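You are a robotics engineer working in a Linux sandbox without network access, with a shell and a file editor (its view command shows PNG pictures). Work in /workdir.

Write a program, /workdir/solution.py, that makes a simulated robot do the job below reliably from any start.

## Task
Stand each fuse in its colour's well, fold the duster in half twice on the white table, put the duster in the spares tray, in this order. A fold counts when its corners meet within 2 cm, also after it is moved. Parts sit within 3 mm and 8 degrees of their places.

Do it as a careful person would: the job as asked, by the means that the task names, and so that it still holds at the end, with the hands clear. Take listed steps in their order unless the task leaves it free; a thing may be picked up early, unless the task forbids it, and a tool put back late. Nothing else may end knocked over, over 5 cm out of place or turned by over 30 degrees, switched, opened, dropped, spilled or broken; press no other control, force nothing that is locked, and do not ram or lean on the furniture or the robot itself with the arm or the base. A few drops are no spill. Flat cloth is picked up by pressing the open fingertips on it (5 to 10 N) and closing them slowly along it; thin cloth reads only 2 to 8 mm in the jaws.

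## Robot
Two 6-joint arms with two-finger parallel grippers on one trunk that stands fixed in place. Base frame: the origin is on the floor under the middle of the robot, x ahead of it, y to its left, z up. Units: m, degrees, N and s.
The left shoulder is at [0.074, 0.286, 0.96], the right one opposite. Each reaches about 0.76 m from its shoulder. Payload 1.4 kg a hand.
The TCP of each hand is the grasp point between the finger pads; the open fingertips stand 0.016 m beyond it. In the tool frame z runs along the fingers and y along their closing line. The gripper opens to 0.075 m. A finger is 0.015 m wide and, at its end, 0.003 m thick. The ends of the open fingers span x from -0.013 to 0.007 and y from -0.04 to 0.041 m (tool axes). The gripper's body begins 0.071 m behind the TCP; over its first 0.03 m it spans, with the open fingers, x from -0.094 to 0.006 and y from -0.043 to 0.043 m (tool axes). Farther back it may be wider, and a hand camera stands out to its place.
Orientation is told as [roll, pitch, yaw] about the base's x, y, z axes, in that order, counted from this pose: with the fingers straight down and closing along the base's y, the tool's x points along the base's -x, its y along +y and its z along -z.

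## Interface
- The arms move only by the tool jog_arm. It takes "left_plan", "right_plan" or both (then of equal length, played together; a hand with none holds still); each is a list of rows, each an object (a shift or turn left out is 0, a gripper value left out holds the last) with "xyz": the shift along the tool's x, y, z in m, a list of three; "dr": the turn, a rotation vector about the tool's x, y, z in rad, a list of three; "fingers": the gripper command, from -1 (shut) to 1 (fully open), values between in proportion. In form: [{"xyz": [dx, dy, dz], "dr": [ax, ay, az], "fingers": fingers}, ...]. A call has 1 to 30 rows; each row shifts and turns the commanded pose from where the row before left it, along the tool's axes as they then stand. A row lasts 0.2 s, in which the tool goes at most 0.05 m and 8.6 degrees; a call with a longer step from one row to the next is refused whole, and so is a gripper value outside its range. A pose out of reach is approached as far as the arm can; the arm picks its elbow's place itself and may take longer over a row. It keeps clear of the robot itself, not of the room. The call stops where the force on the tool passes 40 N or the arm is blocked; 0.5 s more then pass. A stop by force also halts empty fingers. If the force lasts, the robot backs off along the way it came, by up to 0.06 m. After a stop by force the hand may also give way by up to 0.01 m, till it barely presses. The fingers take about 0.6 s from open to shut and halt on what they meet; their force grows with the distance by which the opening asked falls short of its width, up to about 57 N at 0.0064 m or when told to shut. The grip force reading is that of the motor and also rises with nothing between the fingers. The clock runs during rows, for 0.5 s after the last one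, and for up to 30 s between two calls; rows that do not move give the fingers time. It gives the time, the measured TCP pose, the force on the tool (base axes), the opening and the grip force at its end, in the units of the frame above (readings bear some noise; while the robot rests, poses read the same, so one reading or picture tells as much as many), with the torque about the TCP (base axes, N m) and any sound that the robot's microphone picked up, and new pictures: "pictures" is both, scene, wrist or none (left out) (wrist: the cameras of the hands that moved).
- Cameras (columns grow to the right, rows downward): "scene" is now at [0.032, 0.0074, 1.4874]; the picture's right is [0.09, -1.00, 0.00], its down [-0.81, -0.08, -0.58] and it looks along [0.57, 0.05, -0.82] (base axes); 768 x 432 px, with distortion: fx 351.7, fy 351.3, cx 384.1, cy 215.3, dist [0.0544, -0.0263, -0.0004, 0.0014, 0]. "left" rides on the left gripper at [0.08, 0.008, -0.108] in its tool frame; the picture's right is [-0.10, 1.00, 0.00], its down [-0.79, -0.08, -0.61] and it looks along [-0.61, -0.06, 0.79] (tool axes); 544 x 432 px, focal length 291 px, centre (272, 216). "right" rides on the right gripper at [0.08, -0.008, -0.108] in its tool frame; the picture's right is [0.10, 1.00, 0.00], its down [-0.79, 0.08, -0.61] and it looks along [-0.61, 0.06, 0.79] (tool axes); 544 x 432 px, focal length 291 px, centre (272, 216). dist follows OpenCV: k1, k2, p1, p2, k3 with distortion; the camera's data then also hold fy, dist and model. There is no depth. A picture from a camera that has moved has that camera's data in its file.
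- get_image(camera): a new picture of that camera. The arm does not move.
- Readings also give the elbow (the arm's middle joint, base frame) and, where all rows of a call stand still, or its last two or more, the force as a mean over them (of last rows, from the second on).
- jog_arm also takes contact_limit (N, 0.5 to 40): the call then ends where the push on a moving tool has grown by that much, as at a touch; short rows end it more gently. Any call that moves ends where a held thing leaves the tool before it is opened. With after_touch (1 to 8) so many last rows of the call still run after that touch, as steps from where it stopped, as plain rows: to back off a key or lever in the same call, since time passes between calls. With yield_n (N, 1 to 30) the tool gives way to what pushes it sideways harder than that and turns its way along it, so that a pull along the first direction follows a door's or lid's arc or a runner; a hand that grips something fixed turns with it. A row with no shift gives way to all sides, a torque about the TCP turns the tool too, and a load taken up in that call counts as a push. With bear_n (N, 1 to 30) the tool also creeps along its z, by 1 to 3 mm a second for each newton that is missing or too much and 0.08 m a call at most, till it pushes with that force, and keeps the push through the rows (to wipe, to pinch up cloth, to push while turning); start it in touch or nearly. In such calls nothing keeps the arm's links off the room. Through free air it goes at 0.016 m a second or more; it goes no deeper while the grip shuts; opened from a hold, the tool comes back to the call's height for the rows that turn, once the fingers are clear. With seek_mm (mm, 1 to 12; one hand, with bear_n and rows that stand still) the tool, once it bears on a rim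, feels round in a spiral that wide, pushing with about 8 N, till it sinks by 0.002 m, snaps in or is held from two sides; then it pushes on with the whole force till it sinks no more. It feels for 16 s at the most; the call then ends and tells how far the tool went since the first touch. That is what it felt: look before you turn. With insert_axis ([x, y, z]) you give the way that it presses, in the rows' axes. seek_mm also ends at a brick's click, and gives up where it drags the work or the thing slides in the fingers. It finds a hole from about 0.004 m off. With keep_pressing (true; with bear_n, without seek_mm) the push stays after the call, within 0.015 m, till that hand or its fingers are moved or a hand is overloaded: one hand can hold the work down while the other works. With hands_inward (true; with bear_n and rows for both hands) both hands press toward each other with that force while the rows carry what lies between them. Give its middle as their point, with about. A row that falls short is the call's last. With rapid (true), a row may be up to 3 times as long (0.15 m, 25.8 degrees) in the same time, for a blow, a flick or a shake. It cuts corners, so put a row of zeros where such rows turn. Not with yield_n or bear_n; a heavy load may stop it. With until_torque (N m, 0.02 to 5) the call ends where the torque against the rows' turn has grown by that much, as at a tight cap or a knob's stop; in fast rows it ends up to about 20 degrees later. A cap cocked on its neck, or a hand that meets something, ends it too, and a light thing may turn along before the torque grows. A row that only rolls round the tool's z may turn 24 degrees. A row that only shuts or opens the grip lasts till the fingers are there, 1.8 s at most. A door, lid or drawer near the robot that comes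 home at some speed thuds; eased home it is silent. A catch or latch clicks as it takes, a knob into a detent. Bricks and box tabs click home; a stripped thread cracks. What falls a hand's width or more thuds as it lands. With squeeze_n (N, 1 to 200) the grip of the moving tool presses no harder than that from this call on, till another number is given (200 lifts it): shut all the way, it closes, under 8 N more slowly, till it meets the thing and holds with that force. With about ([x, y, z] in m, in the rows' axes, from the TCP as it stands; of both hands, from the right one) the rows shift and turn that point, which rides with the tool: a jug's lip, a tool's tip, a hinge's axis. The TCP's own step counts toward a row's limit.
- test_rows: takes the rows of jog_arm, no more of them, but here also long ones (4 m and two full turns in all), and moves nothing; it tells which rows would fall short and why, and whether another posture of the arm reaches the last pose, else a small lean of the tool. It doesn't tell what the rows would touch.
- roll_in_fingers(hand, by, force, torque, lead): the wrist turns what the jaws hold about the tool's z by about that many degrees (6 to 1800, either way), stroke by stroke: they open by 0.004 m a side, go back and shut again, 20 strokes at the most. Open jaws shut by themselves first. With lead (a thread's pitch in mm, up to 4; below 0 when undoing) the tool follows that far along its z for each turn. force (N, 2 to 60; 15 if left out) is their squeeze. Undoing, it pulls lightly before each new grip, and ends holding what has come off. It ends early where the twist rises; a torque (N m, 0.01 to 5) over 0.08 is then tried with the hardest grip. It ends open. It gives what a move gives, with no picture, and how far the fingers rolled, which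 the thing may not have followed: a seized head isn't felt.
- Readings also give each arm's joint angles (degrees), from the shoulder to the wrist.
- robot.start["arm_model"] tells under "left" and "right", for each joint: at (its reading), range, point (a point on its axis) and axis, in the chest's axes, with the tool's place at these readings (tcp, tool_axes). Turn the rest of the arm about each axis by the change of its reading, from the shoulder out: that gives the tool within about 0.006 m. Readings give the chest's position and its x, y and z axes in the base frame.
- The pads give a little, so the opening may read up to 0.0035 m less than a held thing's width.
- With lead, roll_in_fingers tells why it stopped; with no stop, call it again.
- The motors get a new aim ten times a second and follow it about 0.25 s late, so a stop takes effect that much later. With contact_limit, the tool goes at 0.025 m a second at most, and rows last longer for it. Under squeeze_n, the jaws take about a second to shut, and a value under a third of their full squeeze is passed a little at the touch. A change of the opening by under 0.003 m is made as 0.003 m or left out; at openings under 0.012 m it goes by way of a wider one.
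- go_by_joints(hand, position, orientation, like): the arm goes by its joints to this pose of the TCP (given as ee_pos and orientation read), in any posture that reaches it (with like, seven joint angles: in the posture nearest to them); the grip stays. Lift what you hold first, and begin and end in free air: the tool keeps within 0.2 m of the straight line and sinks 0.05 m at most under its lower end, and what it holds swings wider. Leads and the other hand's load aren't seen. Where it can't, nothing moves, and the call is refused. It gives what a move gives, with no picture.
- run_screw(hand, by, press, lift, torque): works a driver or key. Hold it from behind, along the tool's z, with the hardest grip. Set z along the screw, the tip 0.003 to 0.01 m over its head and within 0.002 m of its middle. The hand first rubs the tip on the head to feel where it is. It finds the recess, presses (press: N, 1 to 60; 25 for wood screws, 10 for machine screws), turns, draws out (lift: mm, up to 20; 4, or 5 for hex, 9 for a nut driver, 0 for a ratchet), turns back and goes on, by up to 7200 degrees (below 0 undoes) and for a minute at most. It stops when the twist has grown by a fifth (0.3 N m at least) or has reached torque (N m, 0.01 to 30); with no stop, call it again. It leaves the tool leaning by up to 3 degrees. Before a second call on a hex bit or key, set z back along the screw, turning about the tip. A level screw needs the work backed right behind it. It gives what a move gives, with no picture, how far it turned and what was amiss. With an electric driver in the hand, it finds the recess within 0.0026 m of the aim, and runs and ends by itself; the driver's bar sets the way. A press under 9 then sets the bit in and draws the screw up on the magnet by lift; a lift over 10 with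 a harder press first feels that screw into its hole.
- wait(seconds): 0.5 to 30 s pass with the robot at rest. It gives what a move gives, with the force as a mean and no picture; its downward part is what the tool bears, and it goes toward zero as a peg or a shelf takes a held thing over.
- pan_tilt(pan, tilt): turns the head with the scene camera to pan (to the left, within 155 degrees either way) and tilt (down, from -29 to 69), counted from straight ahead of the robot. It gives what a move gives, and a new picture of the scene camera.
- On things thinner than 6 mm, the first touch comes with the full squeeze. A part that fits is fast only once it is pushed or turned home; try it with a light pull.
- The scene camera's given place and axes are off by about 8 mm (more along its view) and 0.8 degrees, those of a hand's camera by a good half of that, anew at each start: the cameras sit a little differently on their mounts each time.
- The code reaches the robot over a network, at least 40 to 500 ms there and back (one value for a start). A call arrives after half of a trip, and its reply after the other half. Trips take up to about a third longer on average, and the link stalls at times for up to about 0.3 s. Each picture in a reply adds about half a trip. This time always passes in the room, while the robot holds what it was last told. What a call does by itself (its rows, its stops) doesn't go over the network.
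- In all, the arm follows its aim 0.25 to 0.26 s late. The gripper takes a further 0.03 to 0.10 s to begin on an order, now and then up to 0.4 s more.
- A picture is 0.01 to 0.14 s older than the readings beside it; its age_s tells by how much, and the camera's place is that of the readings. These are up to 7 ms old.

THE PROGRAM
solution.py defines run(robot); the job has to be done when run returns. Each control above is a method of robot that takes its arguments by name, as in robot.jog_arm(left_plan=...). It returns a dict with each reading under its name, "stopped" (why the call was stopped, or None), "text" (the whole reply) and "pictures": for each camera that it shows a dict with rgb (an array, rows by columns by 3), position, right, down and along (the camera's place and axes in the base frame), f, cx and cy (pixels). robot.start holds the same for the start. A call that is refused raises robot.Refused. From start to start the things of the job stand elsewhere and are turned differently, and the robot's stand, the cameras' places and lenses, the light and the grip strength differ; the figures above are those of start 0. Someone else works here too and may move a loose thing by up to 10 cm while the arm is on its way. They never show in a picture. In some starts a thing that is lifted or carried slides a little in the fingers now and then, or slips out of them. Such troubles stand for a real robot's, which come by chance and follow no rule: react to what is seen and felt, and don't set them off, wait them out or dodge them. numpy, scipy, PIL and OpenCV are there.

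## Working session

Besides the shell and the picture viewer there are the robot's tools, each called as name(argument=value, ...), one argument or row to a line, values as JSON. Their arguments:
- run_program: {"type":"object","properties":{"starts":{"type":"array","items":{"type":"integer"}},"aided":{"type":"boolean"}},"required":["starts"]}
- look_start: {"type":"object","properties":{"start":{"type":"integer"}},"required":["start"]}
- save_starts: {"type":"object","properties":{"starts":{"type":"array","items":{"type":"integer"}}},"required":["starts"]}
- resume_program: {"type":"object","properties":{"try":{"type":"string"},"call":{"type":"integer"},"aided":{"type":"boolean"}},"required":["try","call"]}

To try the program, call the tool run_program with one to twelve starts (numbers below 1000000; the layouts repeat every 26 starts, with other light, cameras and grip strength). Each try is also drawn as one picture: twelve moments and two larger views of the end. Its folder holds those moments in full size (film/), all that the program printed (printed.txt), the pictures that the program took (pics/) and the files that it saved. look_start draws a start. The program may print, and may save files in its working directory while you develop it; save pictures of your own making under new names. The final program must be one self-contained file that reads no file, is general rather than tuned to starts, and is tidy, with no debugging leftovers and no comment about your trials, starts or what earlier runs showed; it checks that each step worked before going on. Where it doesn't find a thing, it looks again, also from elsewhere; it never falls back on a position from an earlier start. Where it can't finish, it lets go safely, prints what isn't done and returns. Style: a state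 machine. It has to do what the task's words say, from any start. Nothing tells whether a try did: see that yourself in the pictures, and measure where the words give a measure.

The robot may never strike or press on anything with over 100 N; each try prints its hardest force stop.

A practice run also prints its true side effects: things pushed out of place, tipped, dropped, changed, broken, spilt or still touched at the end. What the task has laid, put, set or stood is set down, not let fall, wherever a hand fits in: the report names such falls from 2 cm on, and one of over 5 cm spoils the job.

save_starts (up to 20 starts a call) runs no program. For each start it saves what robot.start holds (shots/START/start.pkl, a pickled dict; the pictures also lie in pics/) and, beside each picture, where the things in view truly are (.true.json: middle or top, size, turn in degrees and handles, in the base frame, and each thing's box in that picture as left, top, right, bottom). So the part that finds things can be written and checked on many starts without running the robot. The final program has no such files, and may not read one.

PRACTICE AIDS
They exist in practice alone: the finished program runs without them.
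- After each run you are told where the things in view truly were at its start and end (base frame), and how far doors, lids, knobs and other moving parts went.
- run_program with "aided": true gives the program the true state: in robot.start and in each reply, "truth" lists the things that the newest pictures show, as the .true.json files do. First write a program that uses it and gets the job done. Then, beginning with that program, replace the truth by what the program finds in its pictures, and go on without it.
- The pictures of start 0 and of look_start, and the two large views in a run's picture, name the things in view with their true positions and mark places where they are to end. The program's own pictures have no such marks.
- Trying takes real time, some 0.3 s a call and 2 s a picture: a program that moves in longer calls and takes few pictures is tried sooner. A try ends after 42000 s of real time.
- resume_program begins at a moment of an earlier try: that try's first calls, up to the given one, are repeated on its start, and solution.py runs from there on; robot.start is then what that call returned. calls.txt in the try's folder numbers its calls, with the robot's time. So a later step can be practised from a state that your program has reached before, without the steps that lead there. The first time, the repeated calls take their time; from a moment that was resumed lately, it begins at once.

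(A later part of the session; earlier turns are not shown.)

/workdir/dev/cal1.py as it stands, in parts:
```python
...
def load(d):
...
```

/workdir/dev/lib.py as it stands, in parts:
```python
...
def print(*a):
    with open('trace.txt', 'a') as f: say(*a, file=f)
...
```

View /tmp/a.png

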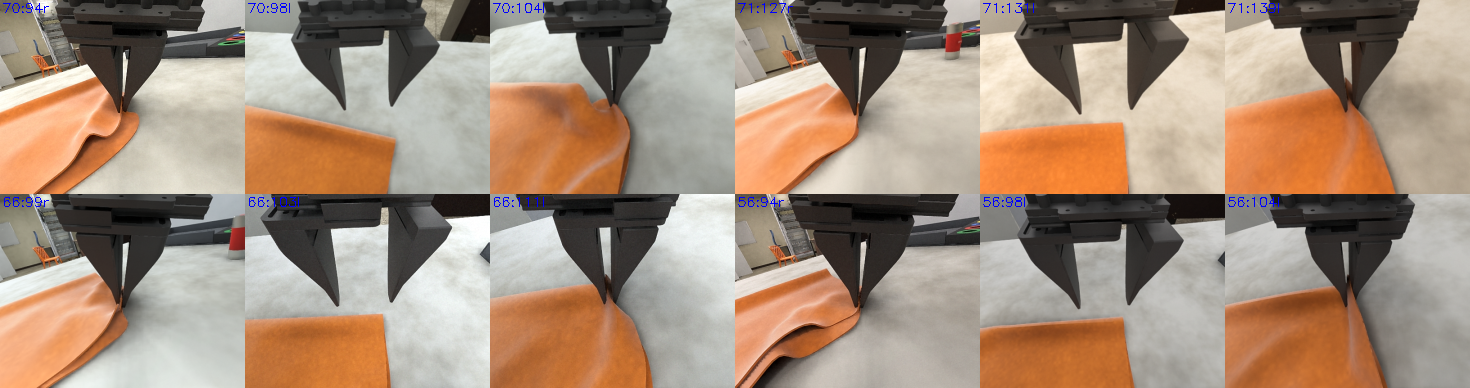

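```bash
cd /workdir && for d in runs/037_*; do echo "${d#runs/} $(grep calibrated $d/trace.txt | tr '\n' ' ')"; done; sed -n '1,/^class Rig/p' src/c_rig.py; sed -n '/^class Rig/,/    def move/p' src/c_rig.py
```

```text
037_start53 calibrated 0.6406 (5, 4, 3, 3, 5, 5, 5, 5, 4, 5) [0.4184 -0.3389 0.7604] 7.742 
037_start55 calibrated 0.9353 (5, 2, 3, 2, 5, 5, 5, 5, 4, 5) [0.3868 -0.3233 0.7663] 2.222 
037_start56 calibrated 0.9292 (5, 2, 3, 3, 5, 5, 5, 5, 4, 5) [0.4045 -0.3143 0.7625] 10.38 
037_start57 calibrated 0.5909 (5, 3, 4, 3, 5, 5, 5, 5, 4, 5) [0.3758 -0.3564 0.7606] 5.621 
037_start58 calibrated 0.754 (5, 4, 3, 4, 5, 5, 5, 5, 5, 5) [0.3516 -0.3579 0.7672] 3.237 
037_start61 calibrated 1.437 (5, 3, 4, 2, 5, 5, 5, 5, 4, 5) [0.3739 -0.3436 0.7657] 6.211 
037_start63 calibrated 1.012 (5, 4, 4, 3, 4, 4, 5, 5, 3, 5) [0.4304 -0.33 0.7597] 11.16 
037_start64 calibrated 1.321 (5, 3, 4, 3, 5, 5, 5, 5, 4, 5) [0.3763 -0.2708 0.7608] 8.624 
037_start66 calibrated 0.492 (5, 4, 3, 4, 5, 5, 5, 5, 4, 5) [0.412 -0.3188 0.7598] 11.25 
037_start70 calibrated 0.7805 (5, 3, 4, 3, 5, 5, 5, 5, 5, 5) [0.3945 -0.287 0.7668] 11.63 
037_start71 calibrated 0.5747 (5, 2, 3, 2, 5, 5, 5, 5, 4, 5) [0.4219 -0.3453 0.7581] 6.693 
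037_start75 calibrated 0.84 (5, 4, 4, 3, 5, 5, 5, 5, 4, 5) [0.5083 -0.2841 0.7492] 7.16 
# ------------------------------------------------------------------------------------ the robot

class ArmModel:
    """Where a hand and its camera truly are, given what the motors read.

    The errors are the six joints' offsets, and the camera's shift and turn on its mount."""
    SPREAD = np.array([0.012] * 3 + [0.03, 0.03, 0.035] + [0.004] * 3 + [0.006] * 3)
    SAG = np.array([0, 0.018, 0.022, 0.03, 0, 0])     # rad per kg m of load on a joint

    def __init__(self, hand, errors=np.zeros(12)):
        self.hand, self.errors = hand, errors

    def levers(self, position, axes):
        """What each joint's turn does to the tool, and how far each joint sags."""
        _, joints, points = posture(self.hand, position, axes)
        masses = ((0.9, points[2], 2), (0.7, points[3], 3), (0.9, points[4] + 0.06 * axes[:, 2], 6))
        load = sum(mass * (np.cross(place - points, -UP) * joints).sum(1) * (np.arange(6) < after)
                   for mass, place, after in masses)
        return np.cross(joints, position - points), joints, self.SAG * load

    def correction(self, levers):
        shifts, turns, sag = levers
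        return (self.errors[:6] + sag) @ shifts, (self.errors[:6] + sag) @ turns

    def true_pose(self, position, axes):
        shift, rotation = self.correction(self.levers(position, axes))
        return position + shift, turn(rotation) @ axes

    def reading_for(self, position, axes):
        reading = position, axes
        for _ in range(2):
            shift, rotation = self.correction(self.levers(*reading))
            reading = position - shift, turn(-rotation) @ axes
        return reading

    def mounted(self, view, axes):
        return view.moved(axes @ self.errors[6:9], axes @ self.errors[9:])

    def true_view(self, view, position, axes, levers=None):
        levers = self.levers(position, axes) if levers is None else levers
        return self.mounted(view, axes).moved(*self.correction(levers), position)


def calibrate(shots, tips, scene, tray):
    """Fit both arms' errors, the scene camera's and the tray's place to views of the rings.

    shots: (hand, view, TCP as read, axes as read, rings); tips: for each hand, one of its shots
    with the pixels of its open fingertips; scene: (view, rings). Gives the arms' models, the
    scene camera's errors, the tray, and the misfit that is left in the worst view, in pixels."""
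    spread = np.concatenate([ArmModel.SPREAD, ArmModel.SPREAD, [0.008] * 3, [0.012] * 3,
                             [0.1, 0.1, 0.1, 10]])
    levers = [ArmModel(hand).levers(position, axes) for hand, _, position, axes, _ in shots]

    def unpack(x):
        return ({'left': ArmModel('left', x[:12]), 'right': ArmModel('right', x[12:24])}, x[24:30],
                Tray(tray.origin + x[30:33], tray.yaw + x[33], tray.order))

    def misfits(x):
        models, head, placed = unpack(x)
        parts = [ring_misfit(models[hand].true_view(view, position, axes, lever), rings, placed)
                 for (hand, view, position, axes, rings), lever in zip(shots, levers)]
        parts.append(ring_misfit(scene[0].moved(head[:3], head[3:]), scene[1], placed))
        for hand, (view, position, axes, pixels) in tips.items():
            seen = models[hand].mounted(view, axes).project(position + OPEN_APEXES @ axes.T)
            parts.append(3 * (seen - pixels).ravel())
        return parts

    x = np.zeros(len(spread))
    for scale, rounds in ((100, 3), (8, 2), (1.5, 4)):
        x = robust_fit(lambda x: np.concatenate([*misfits(x), x / spread]), x, spread, scale, rounds)
    return *unpack(x), max(np.abs(part).mean() for part in misfits(x)[:len(shots)])


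class Rig:
class Rig:
    """The robot, moved and read in the calibrated frame.

    Friction holds each joint back from its command by up to its play. The rig keeps count of this
    slack and takes it up wherever a joint has to turn round."""
    PLAY = np.radians([0.2, 0.75, 0.58, 0.6, 0.35, 0.35])

    def __init__(self, robot):
        self.robot, self.reply = robot, robot.start
        self.models = {hand: ArmModel(hand) for hand in HANDS}
        self.head_errors = np.zeros(6)
        self.aim = {hand: (self.reading(hand), np.zeros(6)) for hand in HANDS}

    def reading(self, hand):
        return np.array(self.reply[hand + '_ee_pos']), axes_of(*self.reply[hand + '_orientation'])

    def pose(self, hand):
        return self.models[hand].true_pose(*self.reading(hand))

    def fingertips(self, hand):
        position, axes = self.pose(hand)
        return position + axes @ FINGERTIPS

    def opening(self, hand):
        return self.reply[hand + '_grip_width']

    def picture(self, camera):
        """A new picture, with the camera's place as the robot tells it."""
        reply = self.robot.get_image(camera=camera)
        self.reply = {**self.reply, **reply}
        return View(reply['pictures'][camera])

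    def look(self, camera):
        view = self.picture(camera)
        if camera == 'scene':
            return view.moved(self.head_errors[:3], self.head_errors[3:])
        return self.models[camera].true_view(view, *self.reading(camera))

    def jog(self, plans, **options):
        """Play rows; tells whether all of them ran."""
        for first in range(0, len(next(iter(plans.values()))), 30):
            rows = {hand + '_plan': plan[first:first + 30] for hand, plan in plans.items()}
            self.reply = self.robot.jog_arm(**rows, **options)
            cut = bool(self.reply['stopped']) or 'out of reach' in self.reply['text']
            if cut or 'bear_n' in options:
                self.aim.update({hand: (self.reading(hand), np.zeros(6)) for hand in plans})
            if cut:
                return False
        return True

    def rows(self, hand, poses):
        """The rows that lead a hand through poses (as read), from the first of them on."""
        angles = np.radians([posture(hand, *pose)[0] for pose in poses])
        aim, slack = self.aim[hand]
        slack = np.clip(slack + np.radians(posture(hand, *aim)[0]) - angles[0], -self.PLAY, self.PLAY)
        rows, sent = [], None
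        for pose, change in zip(poses, np.diff(angles, axis=0, prepend=angles[:1])):
            slack = np.clip(slack + np.clip(8 * change, -self.PLAY, self.PLAY), -self.PLAY, self.PLAY)
            command = jointed(hand, *pose, slack)
            if sent:
                rows.append({'xyz': ((command[0] - sent[0]) @ sent[1]).tolist(),
                             'dr': (turn_between(sent[1], command[1]) @ sent[1]).tolist()})
            sent = command
        self.aim[hand] = poses[-1], slack
        return rows

    def move(self, routes, step=0.034, opening=None, onward=False, **options):
```

```bash
cd /workdir && sed -n '1,/^class Pinch/p' src/d_cloth_vision.py; grep -n "^def \|^class \|^[A-Z_, ]* = " src/a_geom.py | cut -c1-150; sed -n '/^def tool/,/^def posture/p;/^class Frame/,$p' src/a_geom.py
```

```text
# ------------------------------------------------------------------------------------ the duster

class Corner:
    """A square corner of the duster's outline: its tip, the way that it points, and how plain it is."""

    def __init__(self, tip, bearing, plainness=1.0):
        self.tip, self.bearing, self.plainness = np.asarray(tip, float), float(bearing), plainness

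    def inside(self, depth):
        return self.tip - depth * toward(self.bearing)


class Outline:
    """The duster as one picture shows it, laid onto a level plane."""

    def __init__(self, view, middle, half=0.45, cell=0.0015):
        self.plan = Plan(middle, half, cell)
        self.rgb, self.seen = view.sample(self.plan.points), view.shows(self.plan.points, 2)
        red, green, blue = np.moveaxis(view.rgb.astype(np.float32), 2, 0)
        orange = ndimage.binary_dilation(colour_masks(view.rgb)['orange'] & (blue < 0.7 * red))
        warmth = view.sample(self.plan.points, (red - blue) * orange) * self.seen
        plain = cv2.dilate(warmth, np.ones((7, 7), np.uint8))
        labels, count = ndimage.label((warmth > 0.5 * plain) & (warmth > 25))
        sizes = np.bincount(labels.ravel(), minlength=2)[1:]
        self.mask = ndimage.binary_fill_holes(labels == 1 + sizes.argmax())
        self.area = self.mask.sum() * cell ** 2
        rims = cv2.findContours(self.mask.astype(np.uint8), cv2.RETR_EXTERNAL, cv2.CHAIN_APPROX_NONE)[0]
        cells = rims[0][:, 0] if rims else np.zeros((0, 2), int)
        self.rim = self.plan.point(cells)
        self.edge = self.rim[ndimage.binary_erosion(self.seen, iterations=3)[cells[:, 1], cells[:, 0]]]

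    def corners(self, side=0.03):
        """The places where two straight edges of this length meet squarely, the plainest first."""
        count, found = int(side / self.plan.cell), []
        if len(self.rim) < 6 * count:
            return found
        before, after = np.roll(self.rim, count, 0) - self.rim, np.roll(self.rim, -count, 0) - self.rim
        bend = np.arctan2(np.cross(before, after)[:, 2], (before * after).sum(1)) % (2 * np.pi)
        for index in np.nonzero((bend == ndimage.minimum_filter1d(bend, count, mode='wrap'))
                                & (bend < 2.2))[0]:
            lines = []
            for way in (-1, 1):
                points = self.rim[(index + way * np.arange(3, count + 1)) % len(self.rim), :2]
                _, spread, axes = np.linalg.svd(points - points.mean(0), full_matrices=False)
                along = axes[0] * np.sign(axes[0] @ (points[-1] - points[0]))
                lines.append((points.mean(0), along, spread[1] / np.sqrt(len(points))))
            (first, one, rough), (second, other, rougher) = lines
            angle = np.degrees(np.arccos(np.clip(one @ other, -1, 1)))
            if abs(angle - 90) < 35:
                tip = first + one * np.linalg.solve(np.array([one, -other]).T, second - first)[0]
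                tip = at_level(tip, self.rim[0, 2])
                misfit = np.array([(angle - 90) / 20, rough / 0.0012, rougher / 0.0012,
                                   gap(tip, self.rim[index]) / 0.006])
                found.append(Corner(tip, heading(-one - other), np.exp(-0.5 * misfit @ misfit)))
        return sorted(found, key=lambda corner: -corner.plainness)

    def square_corner(self, guess, reach=0.045):
        """The corner near a guess, as its two edges place it, even if its tip is bent; or None."""
        rim = self.edge[np.linalg.norm(flat(self.edge - guess.tip), axis=1) < reach]
        if len(rim) < 20:
            return None
        tip = rim[np.argmax(rim @ toward(guess.bearing))]
        normals, scatters = (toward(guess.bearing + 45), toward(guess.bearing - 45)), []
        for _ in range(2):
            for normal, along in (normals, normals[::-1]):
                out, back = (self.edge - tip) @ normal, (tip - self.edge) @ along
                edge = out[(back > 0.008) & (back < 0.032) & (np.abs(out) < 0.014)]
                if len(edge) < 0.012 / self.plan.cell:
                    return None
                tip = tip + np.median(edge) * normal
                scatters.append(np.median(np.abs(edge - np.median(edge))))
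        return Corner(tip, guess.bearing) if max(scatters[2:]) < 0.003 else None

    def farthest(self, bearing):
        return Corner(self.rim[np.argmax(self.rim @ toward(bearing))], bearing)

    def box(self, yaw):
        """The rectangle that fits, turned near to a yaw: its near right corner, depth and width."""
        yaw += wrapped(cv2.minAreaRect(self.rim[:, :2].astype(np.float32))[2] - yaw, 90)
        middle = Frame(self.plan.points[self.mask].mean(0), yaw)
        local = middle.local(self.rim)
        (near, far), (right, left) = [
            [np.median(out[(way * out > 0) & (np.abs(along) <= 0.7 * np.abs(along).max())])
             for way in (-1, 1)] for out, along in (local, local[::-1])]
        return Frame(middle.point(near, right), yaw), far - near, left - right


class Pinch:
16:HANDS = ('left', 'right')
17:SIDE = {'left': 1, 'right': -1}
18:COLOURS = ('green', 'red', 'blue', 'yellow', 'white')
19:UP = np.array([0.0, 0.0, 1.0])
22:ARM_BASE = {'left': np.array([0.06, 0.3, 0.96]), 'right': np.array([0.06, -0.3, 0.96])}
23:SHOULDER_OFFSET, UPPER_ARM, FOREARM, WRIST_LINK = 0.02, 0.264, 0.2523, 0.0735
24:ELBOW_STRAIGHT = 13.76                        # the elbow's reading when the arm is straight
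25:WRIST_IN_TOOL = np.array([-0.044, 0.0, -0.167])
26:CAMERA_IN_TOOL = np.array([0.08, 0.0, -0.108])
27:FINGERTIPS = np.array([0.002, 0.0, 0.016])
28:OPEN_APEXES = np.array([[0.0046, -0.0398, 0.0158], [0.0046, 0.0398, 0.0158]])  # as the camera sees
29:FULL_OPENING = 0.075
30:JOINT_STIFFNESS = np.array([80.0, 80, 80, 40, 10, 10])      # N m per rad
31:STAND_FRONT, STAND_TOP = 0.175, 0.92          # the plate that carries the arms
34:FUSE_LENGTH, FUSE_CAP, FUSE_BEVEL = 0.058, 0.014, 0.0003
35:FUSE_RADIUS, FUSE_BODY, FUSE_DOT = 0.011, 0.0108, 0.005     # radii of caps, body and coloured dot
36:RING_RADIUS, WELL_RADIUS, WELL_PITCH = 0.0211, 0.012, 0.051
37:WELL_TOP, WELL_FLOOR = 0.0222, 0.004          # over the table
38:TRAY_FRONT, TRAY_BACK, TRAY_HALF_WIDTH, TRAY_HEIGHT = -0.033, 0.287, 0.128, 0.03  # from the wells
39:TRAY_BAY = 0.158                              # from the wells to the middle of the duster's bay
40:BAY_HALF, BAY_FLOOR = 0.123, 0.004
41:DUSTER_SIDE, LAYER = 0.37, 0.002
44:class Trouble(Exception):
50:def unit(v):
55:def flat(v):
59:def gap(a, b):
64:def at_level(p, z):
68:def toward(degrees):
72:def heading(v):
76:def wrapped(degrees, period=360):
80:def turn(vector):
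84:def turn_between(start, end):
89:def axes_of(roll, pitch, yaw):
93:def tool(yaw, lean=0.0, bearing=None):
99:def stance(yaw, lean, tilt):
104:def tips_at(point, axes):
109:def posture(hand, position, axes):
133:def reachable(hand, position, axes, elbow=38):
144:class View:
199:class Plan:
215:class Frame:
229:class Tray(Frame):
def tool(yaw, lean=0.0, bearing=None):
    """Tool axes, fingers down and turned by yaw, then leaned to point toward the bearing."""
    bearing = yaw if bearing is None else bearing
    return turn(-np.radians(lean) * toward(bearing + 90)) @ axes_of(0, 0, yaw)


def stance(yaw, lean, tilt):
    """Tool axes that are leaned to point ahead, with the wrist then tilted over to the left."""
    return turn(-np.radians(tilt) * toward(yaw)) @ tool(yaw, lean)


def tips_at(point, axes):
    """The pose that has the fingertips at a point."""
    return point - axes @ FINGERTIPS, axes


def posture(hand, position, axes):
class Frame:
    """A place with a heading; points are told by how far ahead, to the left and up they lie."""

    def __init__(self, origin, yaw):
        self.origin, self.yaw = np.asarray(origin, float), float(yaw)

    def point(self, depth, left, height=0.0):
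        return self.origin + depth * toward(self.yaw) + left * toward(self.yaw + 90) + height * UP

    def local(self, points):
        offset = np.asarray(points) - self.origin
        return offset @ toward(self.yaw), offset @ toward(self.yaw + 90)


class Tray(Frame):
    """The spares tray, placed by its middle well; heights count from the table."""

    def __init__(self, origin, yaw, order):
        super().__init__(origin, yaw)
        self.order, self.table = list(order), self.origin[2] - WELL_TOP

    def point(self, depth, left, height=0.0):
        return super().point(depth, left, height - WELL_TOP)

    def well(self, colour):
        return self.point(0, WELL_PITCH * (2 - self.order.index(colour)), WELL_TOP)

    def clearance(self, points):
        """How far points lie outside the tray's outline (below zero: inside)."""
        depth, left = self.local(points)
        return np.maximum(np.maximum(TRAY_FRONT - depth, depth - TRAY_BACK),
                          np.abs(left) - TRAY_HALF_WIDTH)
```

```bash
cd /workdir && sed -n 1,40p dev/off.py; cat > /tmp/t.py <<'EOF'
import pickle,re,numpy as np
for s in (55,58,63,64,66,71):
    d=f'/workdir/runs/037_start{s}'; log=pickle.load(open(d+'/log.pkl','rb'))
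    n=int(re.findall(r'#(\d+) t=\d+ stow',open(d+'/trace.txt').read())[0])
    print(s)
    for k in range(n-2,n+2):
        name,kw,r=log[k]
        print('  ',k,len(kw.get('right_plan',[])),r['clock'],r['right_ee_pos'],r['right_orientation'],r['right_wrist_force'],r['right_grip_width'],r['right_gripper_force'],r['stopped'])
EOF
python /tmp/t.py
```

```text
"""offline helpers: load(run) -> states, log; view(n,cam)"""
import glob,sys,pickle
_src=''.join(open(f).read() for f in sorted(glob.glob('/workdir/src/[a-y]_*.py')))+open('/workdir/dev/wrap.py').read()
exec(_src)
def note(*a): print(*[_fmt(x) for x in a])
class Run:
    def __init__(s,name):
        s.d=glob.glob(f'/workdir/runs/{name}*')[0] if not glob.glob(f'/workdir/runs/{name}') else f'/workdir/runs/{name}'
        s.L=pickle.load(open(s.d+'/log.pkl','rb')); s.S=[(int(a),b,c) for a,b,c in (l.split()[:3] for l in open(s.d+'/states.txt'))]
    def job(s,n):
        row=[x for x in s.S if x[0]<=n][-1]; _,saved,rig=_load(row[2]); j=Job.__new__(Job); j.__dict__.update(saved); j.rig=Rig.__new__(Rig); j.rig.__dict__.update(rig)
        j.rig.reply={}
        for k in sorted(s.L):
            if k<=n: j.rig.reply.update(s.L[k][2])
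        return j
    def view(s,n,j=None):
        j=j or s.job(n); (c,p),=s.L[n][2]['pictures'].items(); v=View(dict(p,rgb=cv2.imread(f'{s.d}/p{n:03d}{c[0]}.png')[:,:,::-1].copy()))
        return v.moved(j.rig.head_errors[:3],j.rig.head_errors[3:]) if c=='scene' else j.rig.models[c].true_view(v,*j.rig.reading(c))
    def at(s,state): return [a for a,b,c in s.S if b==state]
    def truth(s,n,name):
        return next((t for k in sorted(s.L,reverse=True) if k<=n for t in s.L[k][2].get('truth') or [] if t['name']==name),None)
def crop(v,centre,half,zoom,points=(),colour=(255,0,255)):
    x,y=np.round(v.project(centre)).astype(int); pad=np.pad(v.rgb,((300,300),(300,300),(0,0)))
    im=cv2.resize(pad[y-half+300:y+half+300,x-half+300:x+half+300,::-1],None,fx=zoom,fy=zoom,interpolation=cv2.INTER_CUBIC)
    for p in (v.project(np.array(points)) if len(points) else []): cv2.circle(im,tuple(np.int32(((p-[x-half,y-half]+0.5)*zoom-0.5)*16)),20,colour,-1,16,4)
    return im
def sheet(ims,cols,name='/tmp/a.png'):
    H=max(i.shape[0] for i in ims); W=max(i.shape[1] for i in ims); ims=[np.pad(i,((0,H-i.shape[0]),(0,W-i.shape[1]),(0,0))) for i in ims]
    ims+= [0*ims[0]]*(-len(ims)%cols); cv2.imwrite(name,np.vstack([np.hstack(ims[i:i+cols]) for i in range(0,len(ims),cols)]))
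def planimg(o,corners=(),size=420,pts=()):
    im=o.rgb[:,:,::-1].copy(); im[~o.seen]=0
    c=o.plan.cells(o.rim) if len(o.rim) else np.array([[0,0],[100,100.]]); lo=c.min(0); hi=c.max(0); mid=(lo+hi)/2; h=max(hi-lo)/2+12; k=size/(2*h)
    M=np.array([[0,-k,k*(mid[1]+h)],[-k,0,k*(mid[0]+h)]]); im=cv2.warpAffine(im,M,(size,size),flags=cv2.INTER_CUBIC)
    f=lambda p: tuple(np.int32(np.round(M@[*o.plan.cells(p),1])))
    for p in o.rim[::2]: cv2.circle(im,f(p),0,(0,255,0),-1)
    for q in corners:
        cv2.line(im,f(q.tip),f(q.inside(0.02)),(255,0,0),1,16); cv2.putText(im,'%.2f'%q.plainness,tuple(np.clip(f(q.inside(-0.008)),12,size-35)),0,0.45,(255,0,0),1,16)
    for p in pts: cv2.circle(im,f(np.array(p)),3,(255,0,255),-1)
    return im
55
   132 8 273.5 [0.3758, 0.1115, 0.7603] [5.9, -4.9, 15.2] [-1.1, -1.4, 10.2] 0.0515 0.0 None
   133 8 275.9 [0.3784, 0.1005, 0.7595] [17.1, -3.7, 12.6] [-1.8, -8.0, 12.3] 0.0114 52.7 None
   134 1 276.9 [0.3786, 0.1004, 0.7597] [17.2, -3.8, 12.6] [0.6, -6.8, 11.4] 0.0114 53.2 None
   135 30 283.8 [0.5425, -0.1037, 0.7936] [35.4, -6.2, 1.9] [-2.5, -0.3, 0.8] 0.0114 52.0 None
58
   134 9 242.5 [0.416, 0.1189, 0.7597] [5.9, -12.8, 11.0] [-2.7, -1.6, 10.4] 0.052 0.1 None
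   135 1 243.3 [0.4163, 0.1187, 0.7598] [6.0, -12.8, 10.9] [-2.9, -0.8, 9.7] 0.052 0.0 None
   136 8 245.5 [0.4266, 0.132, 0.7572] [22.9, -14.5, 5.7] [-0.6, -3.2, 6.1] 0.0034 54.2 None
   137 30 252.0 [0.5011, -0.1335, 0.7957] [35.6, -13.7, -2.7] [-2.3, 0.2, -0.3] 0.0034 53.6 None
63
   191 1 331.4 [0.388, 0.1376, 0.7634] [7.5, -11.0, 10.5] [-0.6, -1.1, 11.9] 0.0517 0.1 None
   192 8 333.6 [0.3984, 0.1494, 0.764] [24.0, -11.8, 6.6] [1.6, -4.2, 11.8] 0.0055 7.4 None
   193 1 334.4 [0.3983, 0.1493, 0.7637] [23.9, -11.8, 6.6] [0.3, -4.9, 11.3] 0.0055 6.9 None
   194 30 341.1 [0.5486, -0.0695, 0.8089] [36.0, -14.8, 8.4] [-0.5, 0.9, -0.7] 0.0032 50.0 None
64
   139 1 247.5 [0.4408, 0.1319, 0.7622] [7.0, -20.7, 15.3] [-3.8, -3.1, 10.1] 0.0524 0.1 None
   140 8 249.8 [0.4505, 0.1465, 0.7629] [24.1, -21.2, 8.2] [0.4, -0.2, 4.9] 0.0061 12.7 None
   141 1 250.6 [0.4507, 0.1469, 0.763] [24.2, -21.3, 8.2] [0.8, -2.4, 4.7] 0.0061 12.6 None
   142 30 257.3 [0.526, -0.1012, 0.8066] [36.3, -18.1, -3.2] [1.3, 0.4, -0.3] 0.0034 54.2 None
66
   150 1 275.0 [0.4177, 0.1313, 0.7625] [5.1, -16.4, 10.1] [-3.7, -3.2, 10.6] 0.052 0.0 None
   151 8 277.2 [0.4218, 0.1231, 0.7617] [17.0, -13.9, 5.0] [-0.6, -6.8, 12.9] 0.0111 56.4 None
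   152 1 278.1 [0.4218, 0.1231, 0.7615] [17.0, -13.9, 5.0] [-2.1, -9.1, 13.8] 0.0111 57.0 None
   153 30 284.7 [0.5412, -0.0945, 0.8103] [34.5, -13.5, 1.1] [-2.6, 0.2, 0.3] 0.0109 56.5 None
71
   166 8 332.1 [0.3864, 0.0964, 0.7596] [4.1, -4.9, 8.4] [-1.4, -1.1, 9.4] 0.0517 0.0 None
   167 1 333.1 [0.3865, 0.0964, 0.7594] [4.1, -5.0, 8.4] [0.6, -0.1, 12.3] 0.0517 0.0 None
   168 8 335.5 [0.3931, 0.1106, 0.7546] [20.0, -4.9, 5.2] [0.3, -1.9, 6.1] 0.0019 60.1 None
   169 30 342.3 [0.5467, -0.1224, 0.8281] [36.3, -5.7, -1.8] [-2.7, 0.4, 0.1] 0.0019 60.1 None
```

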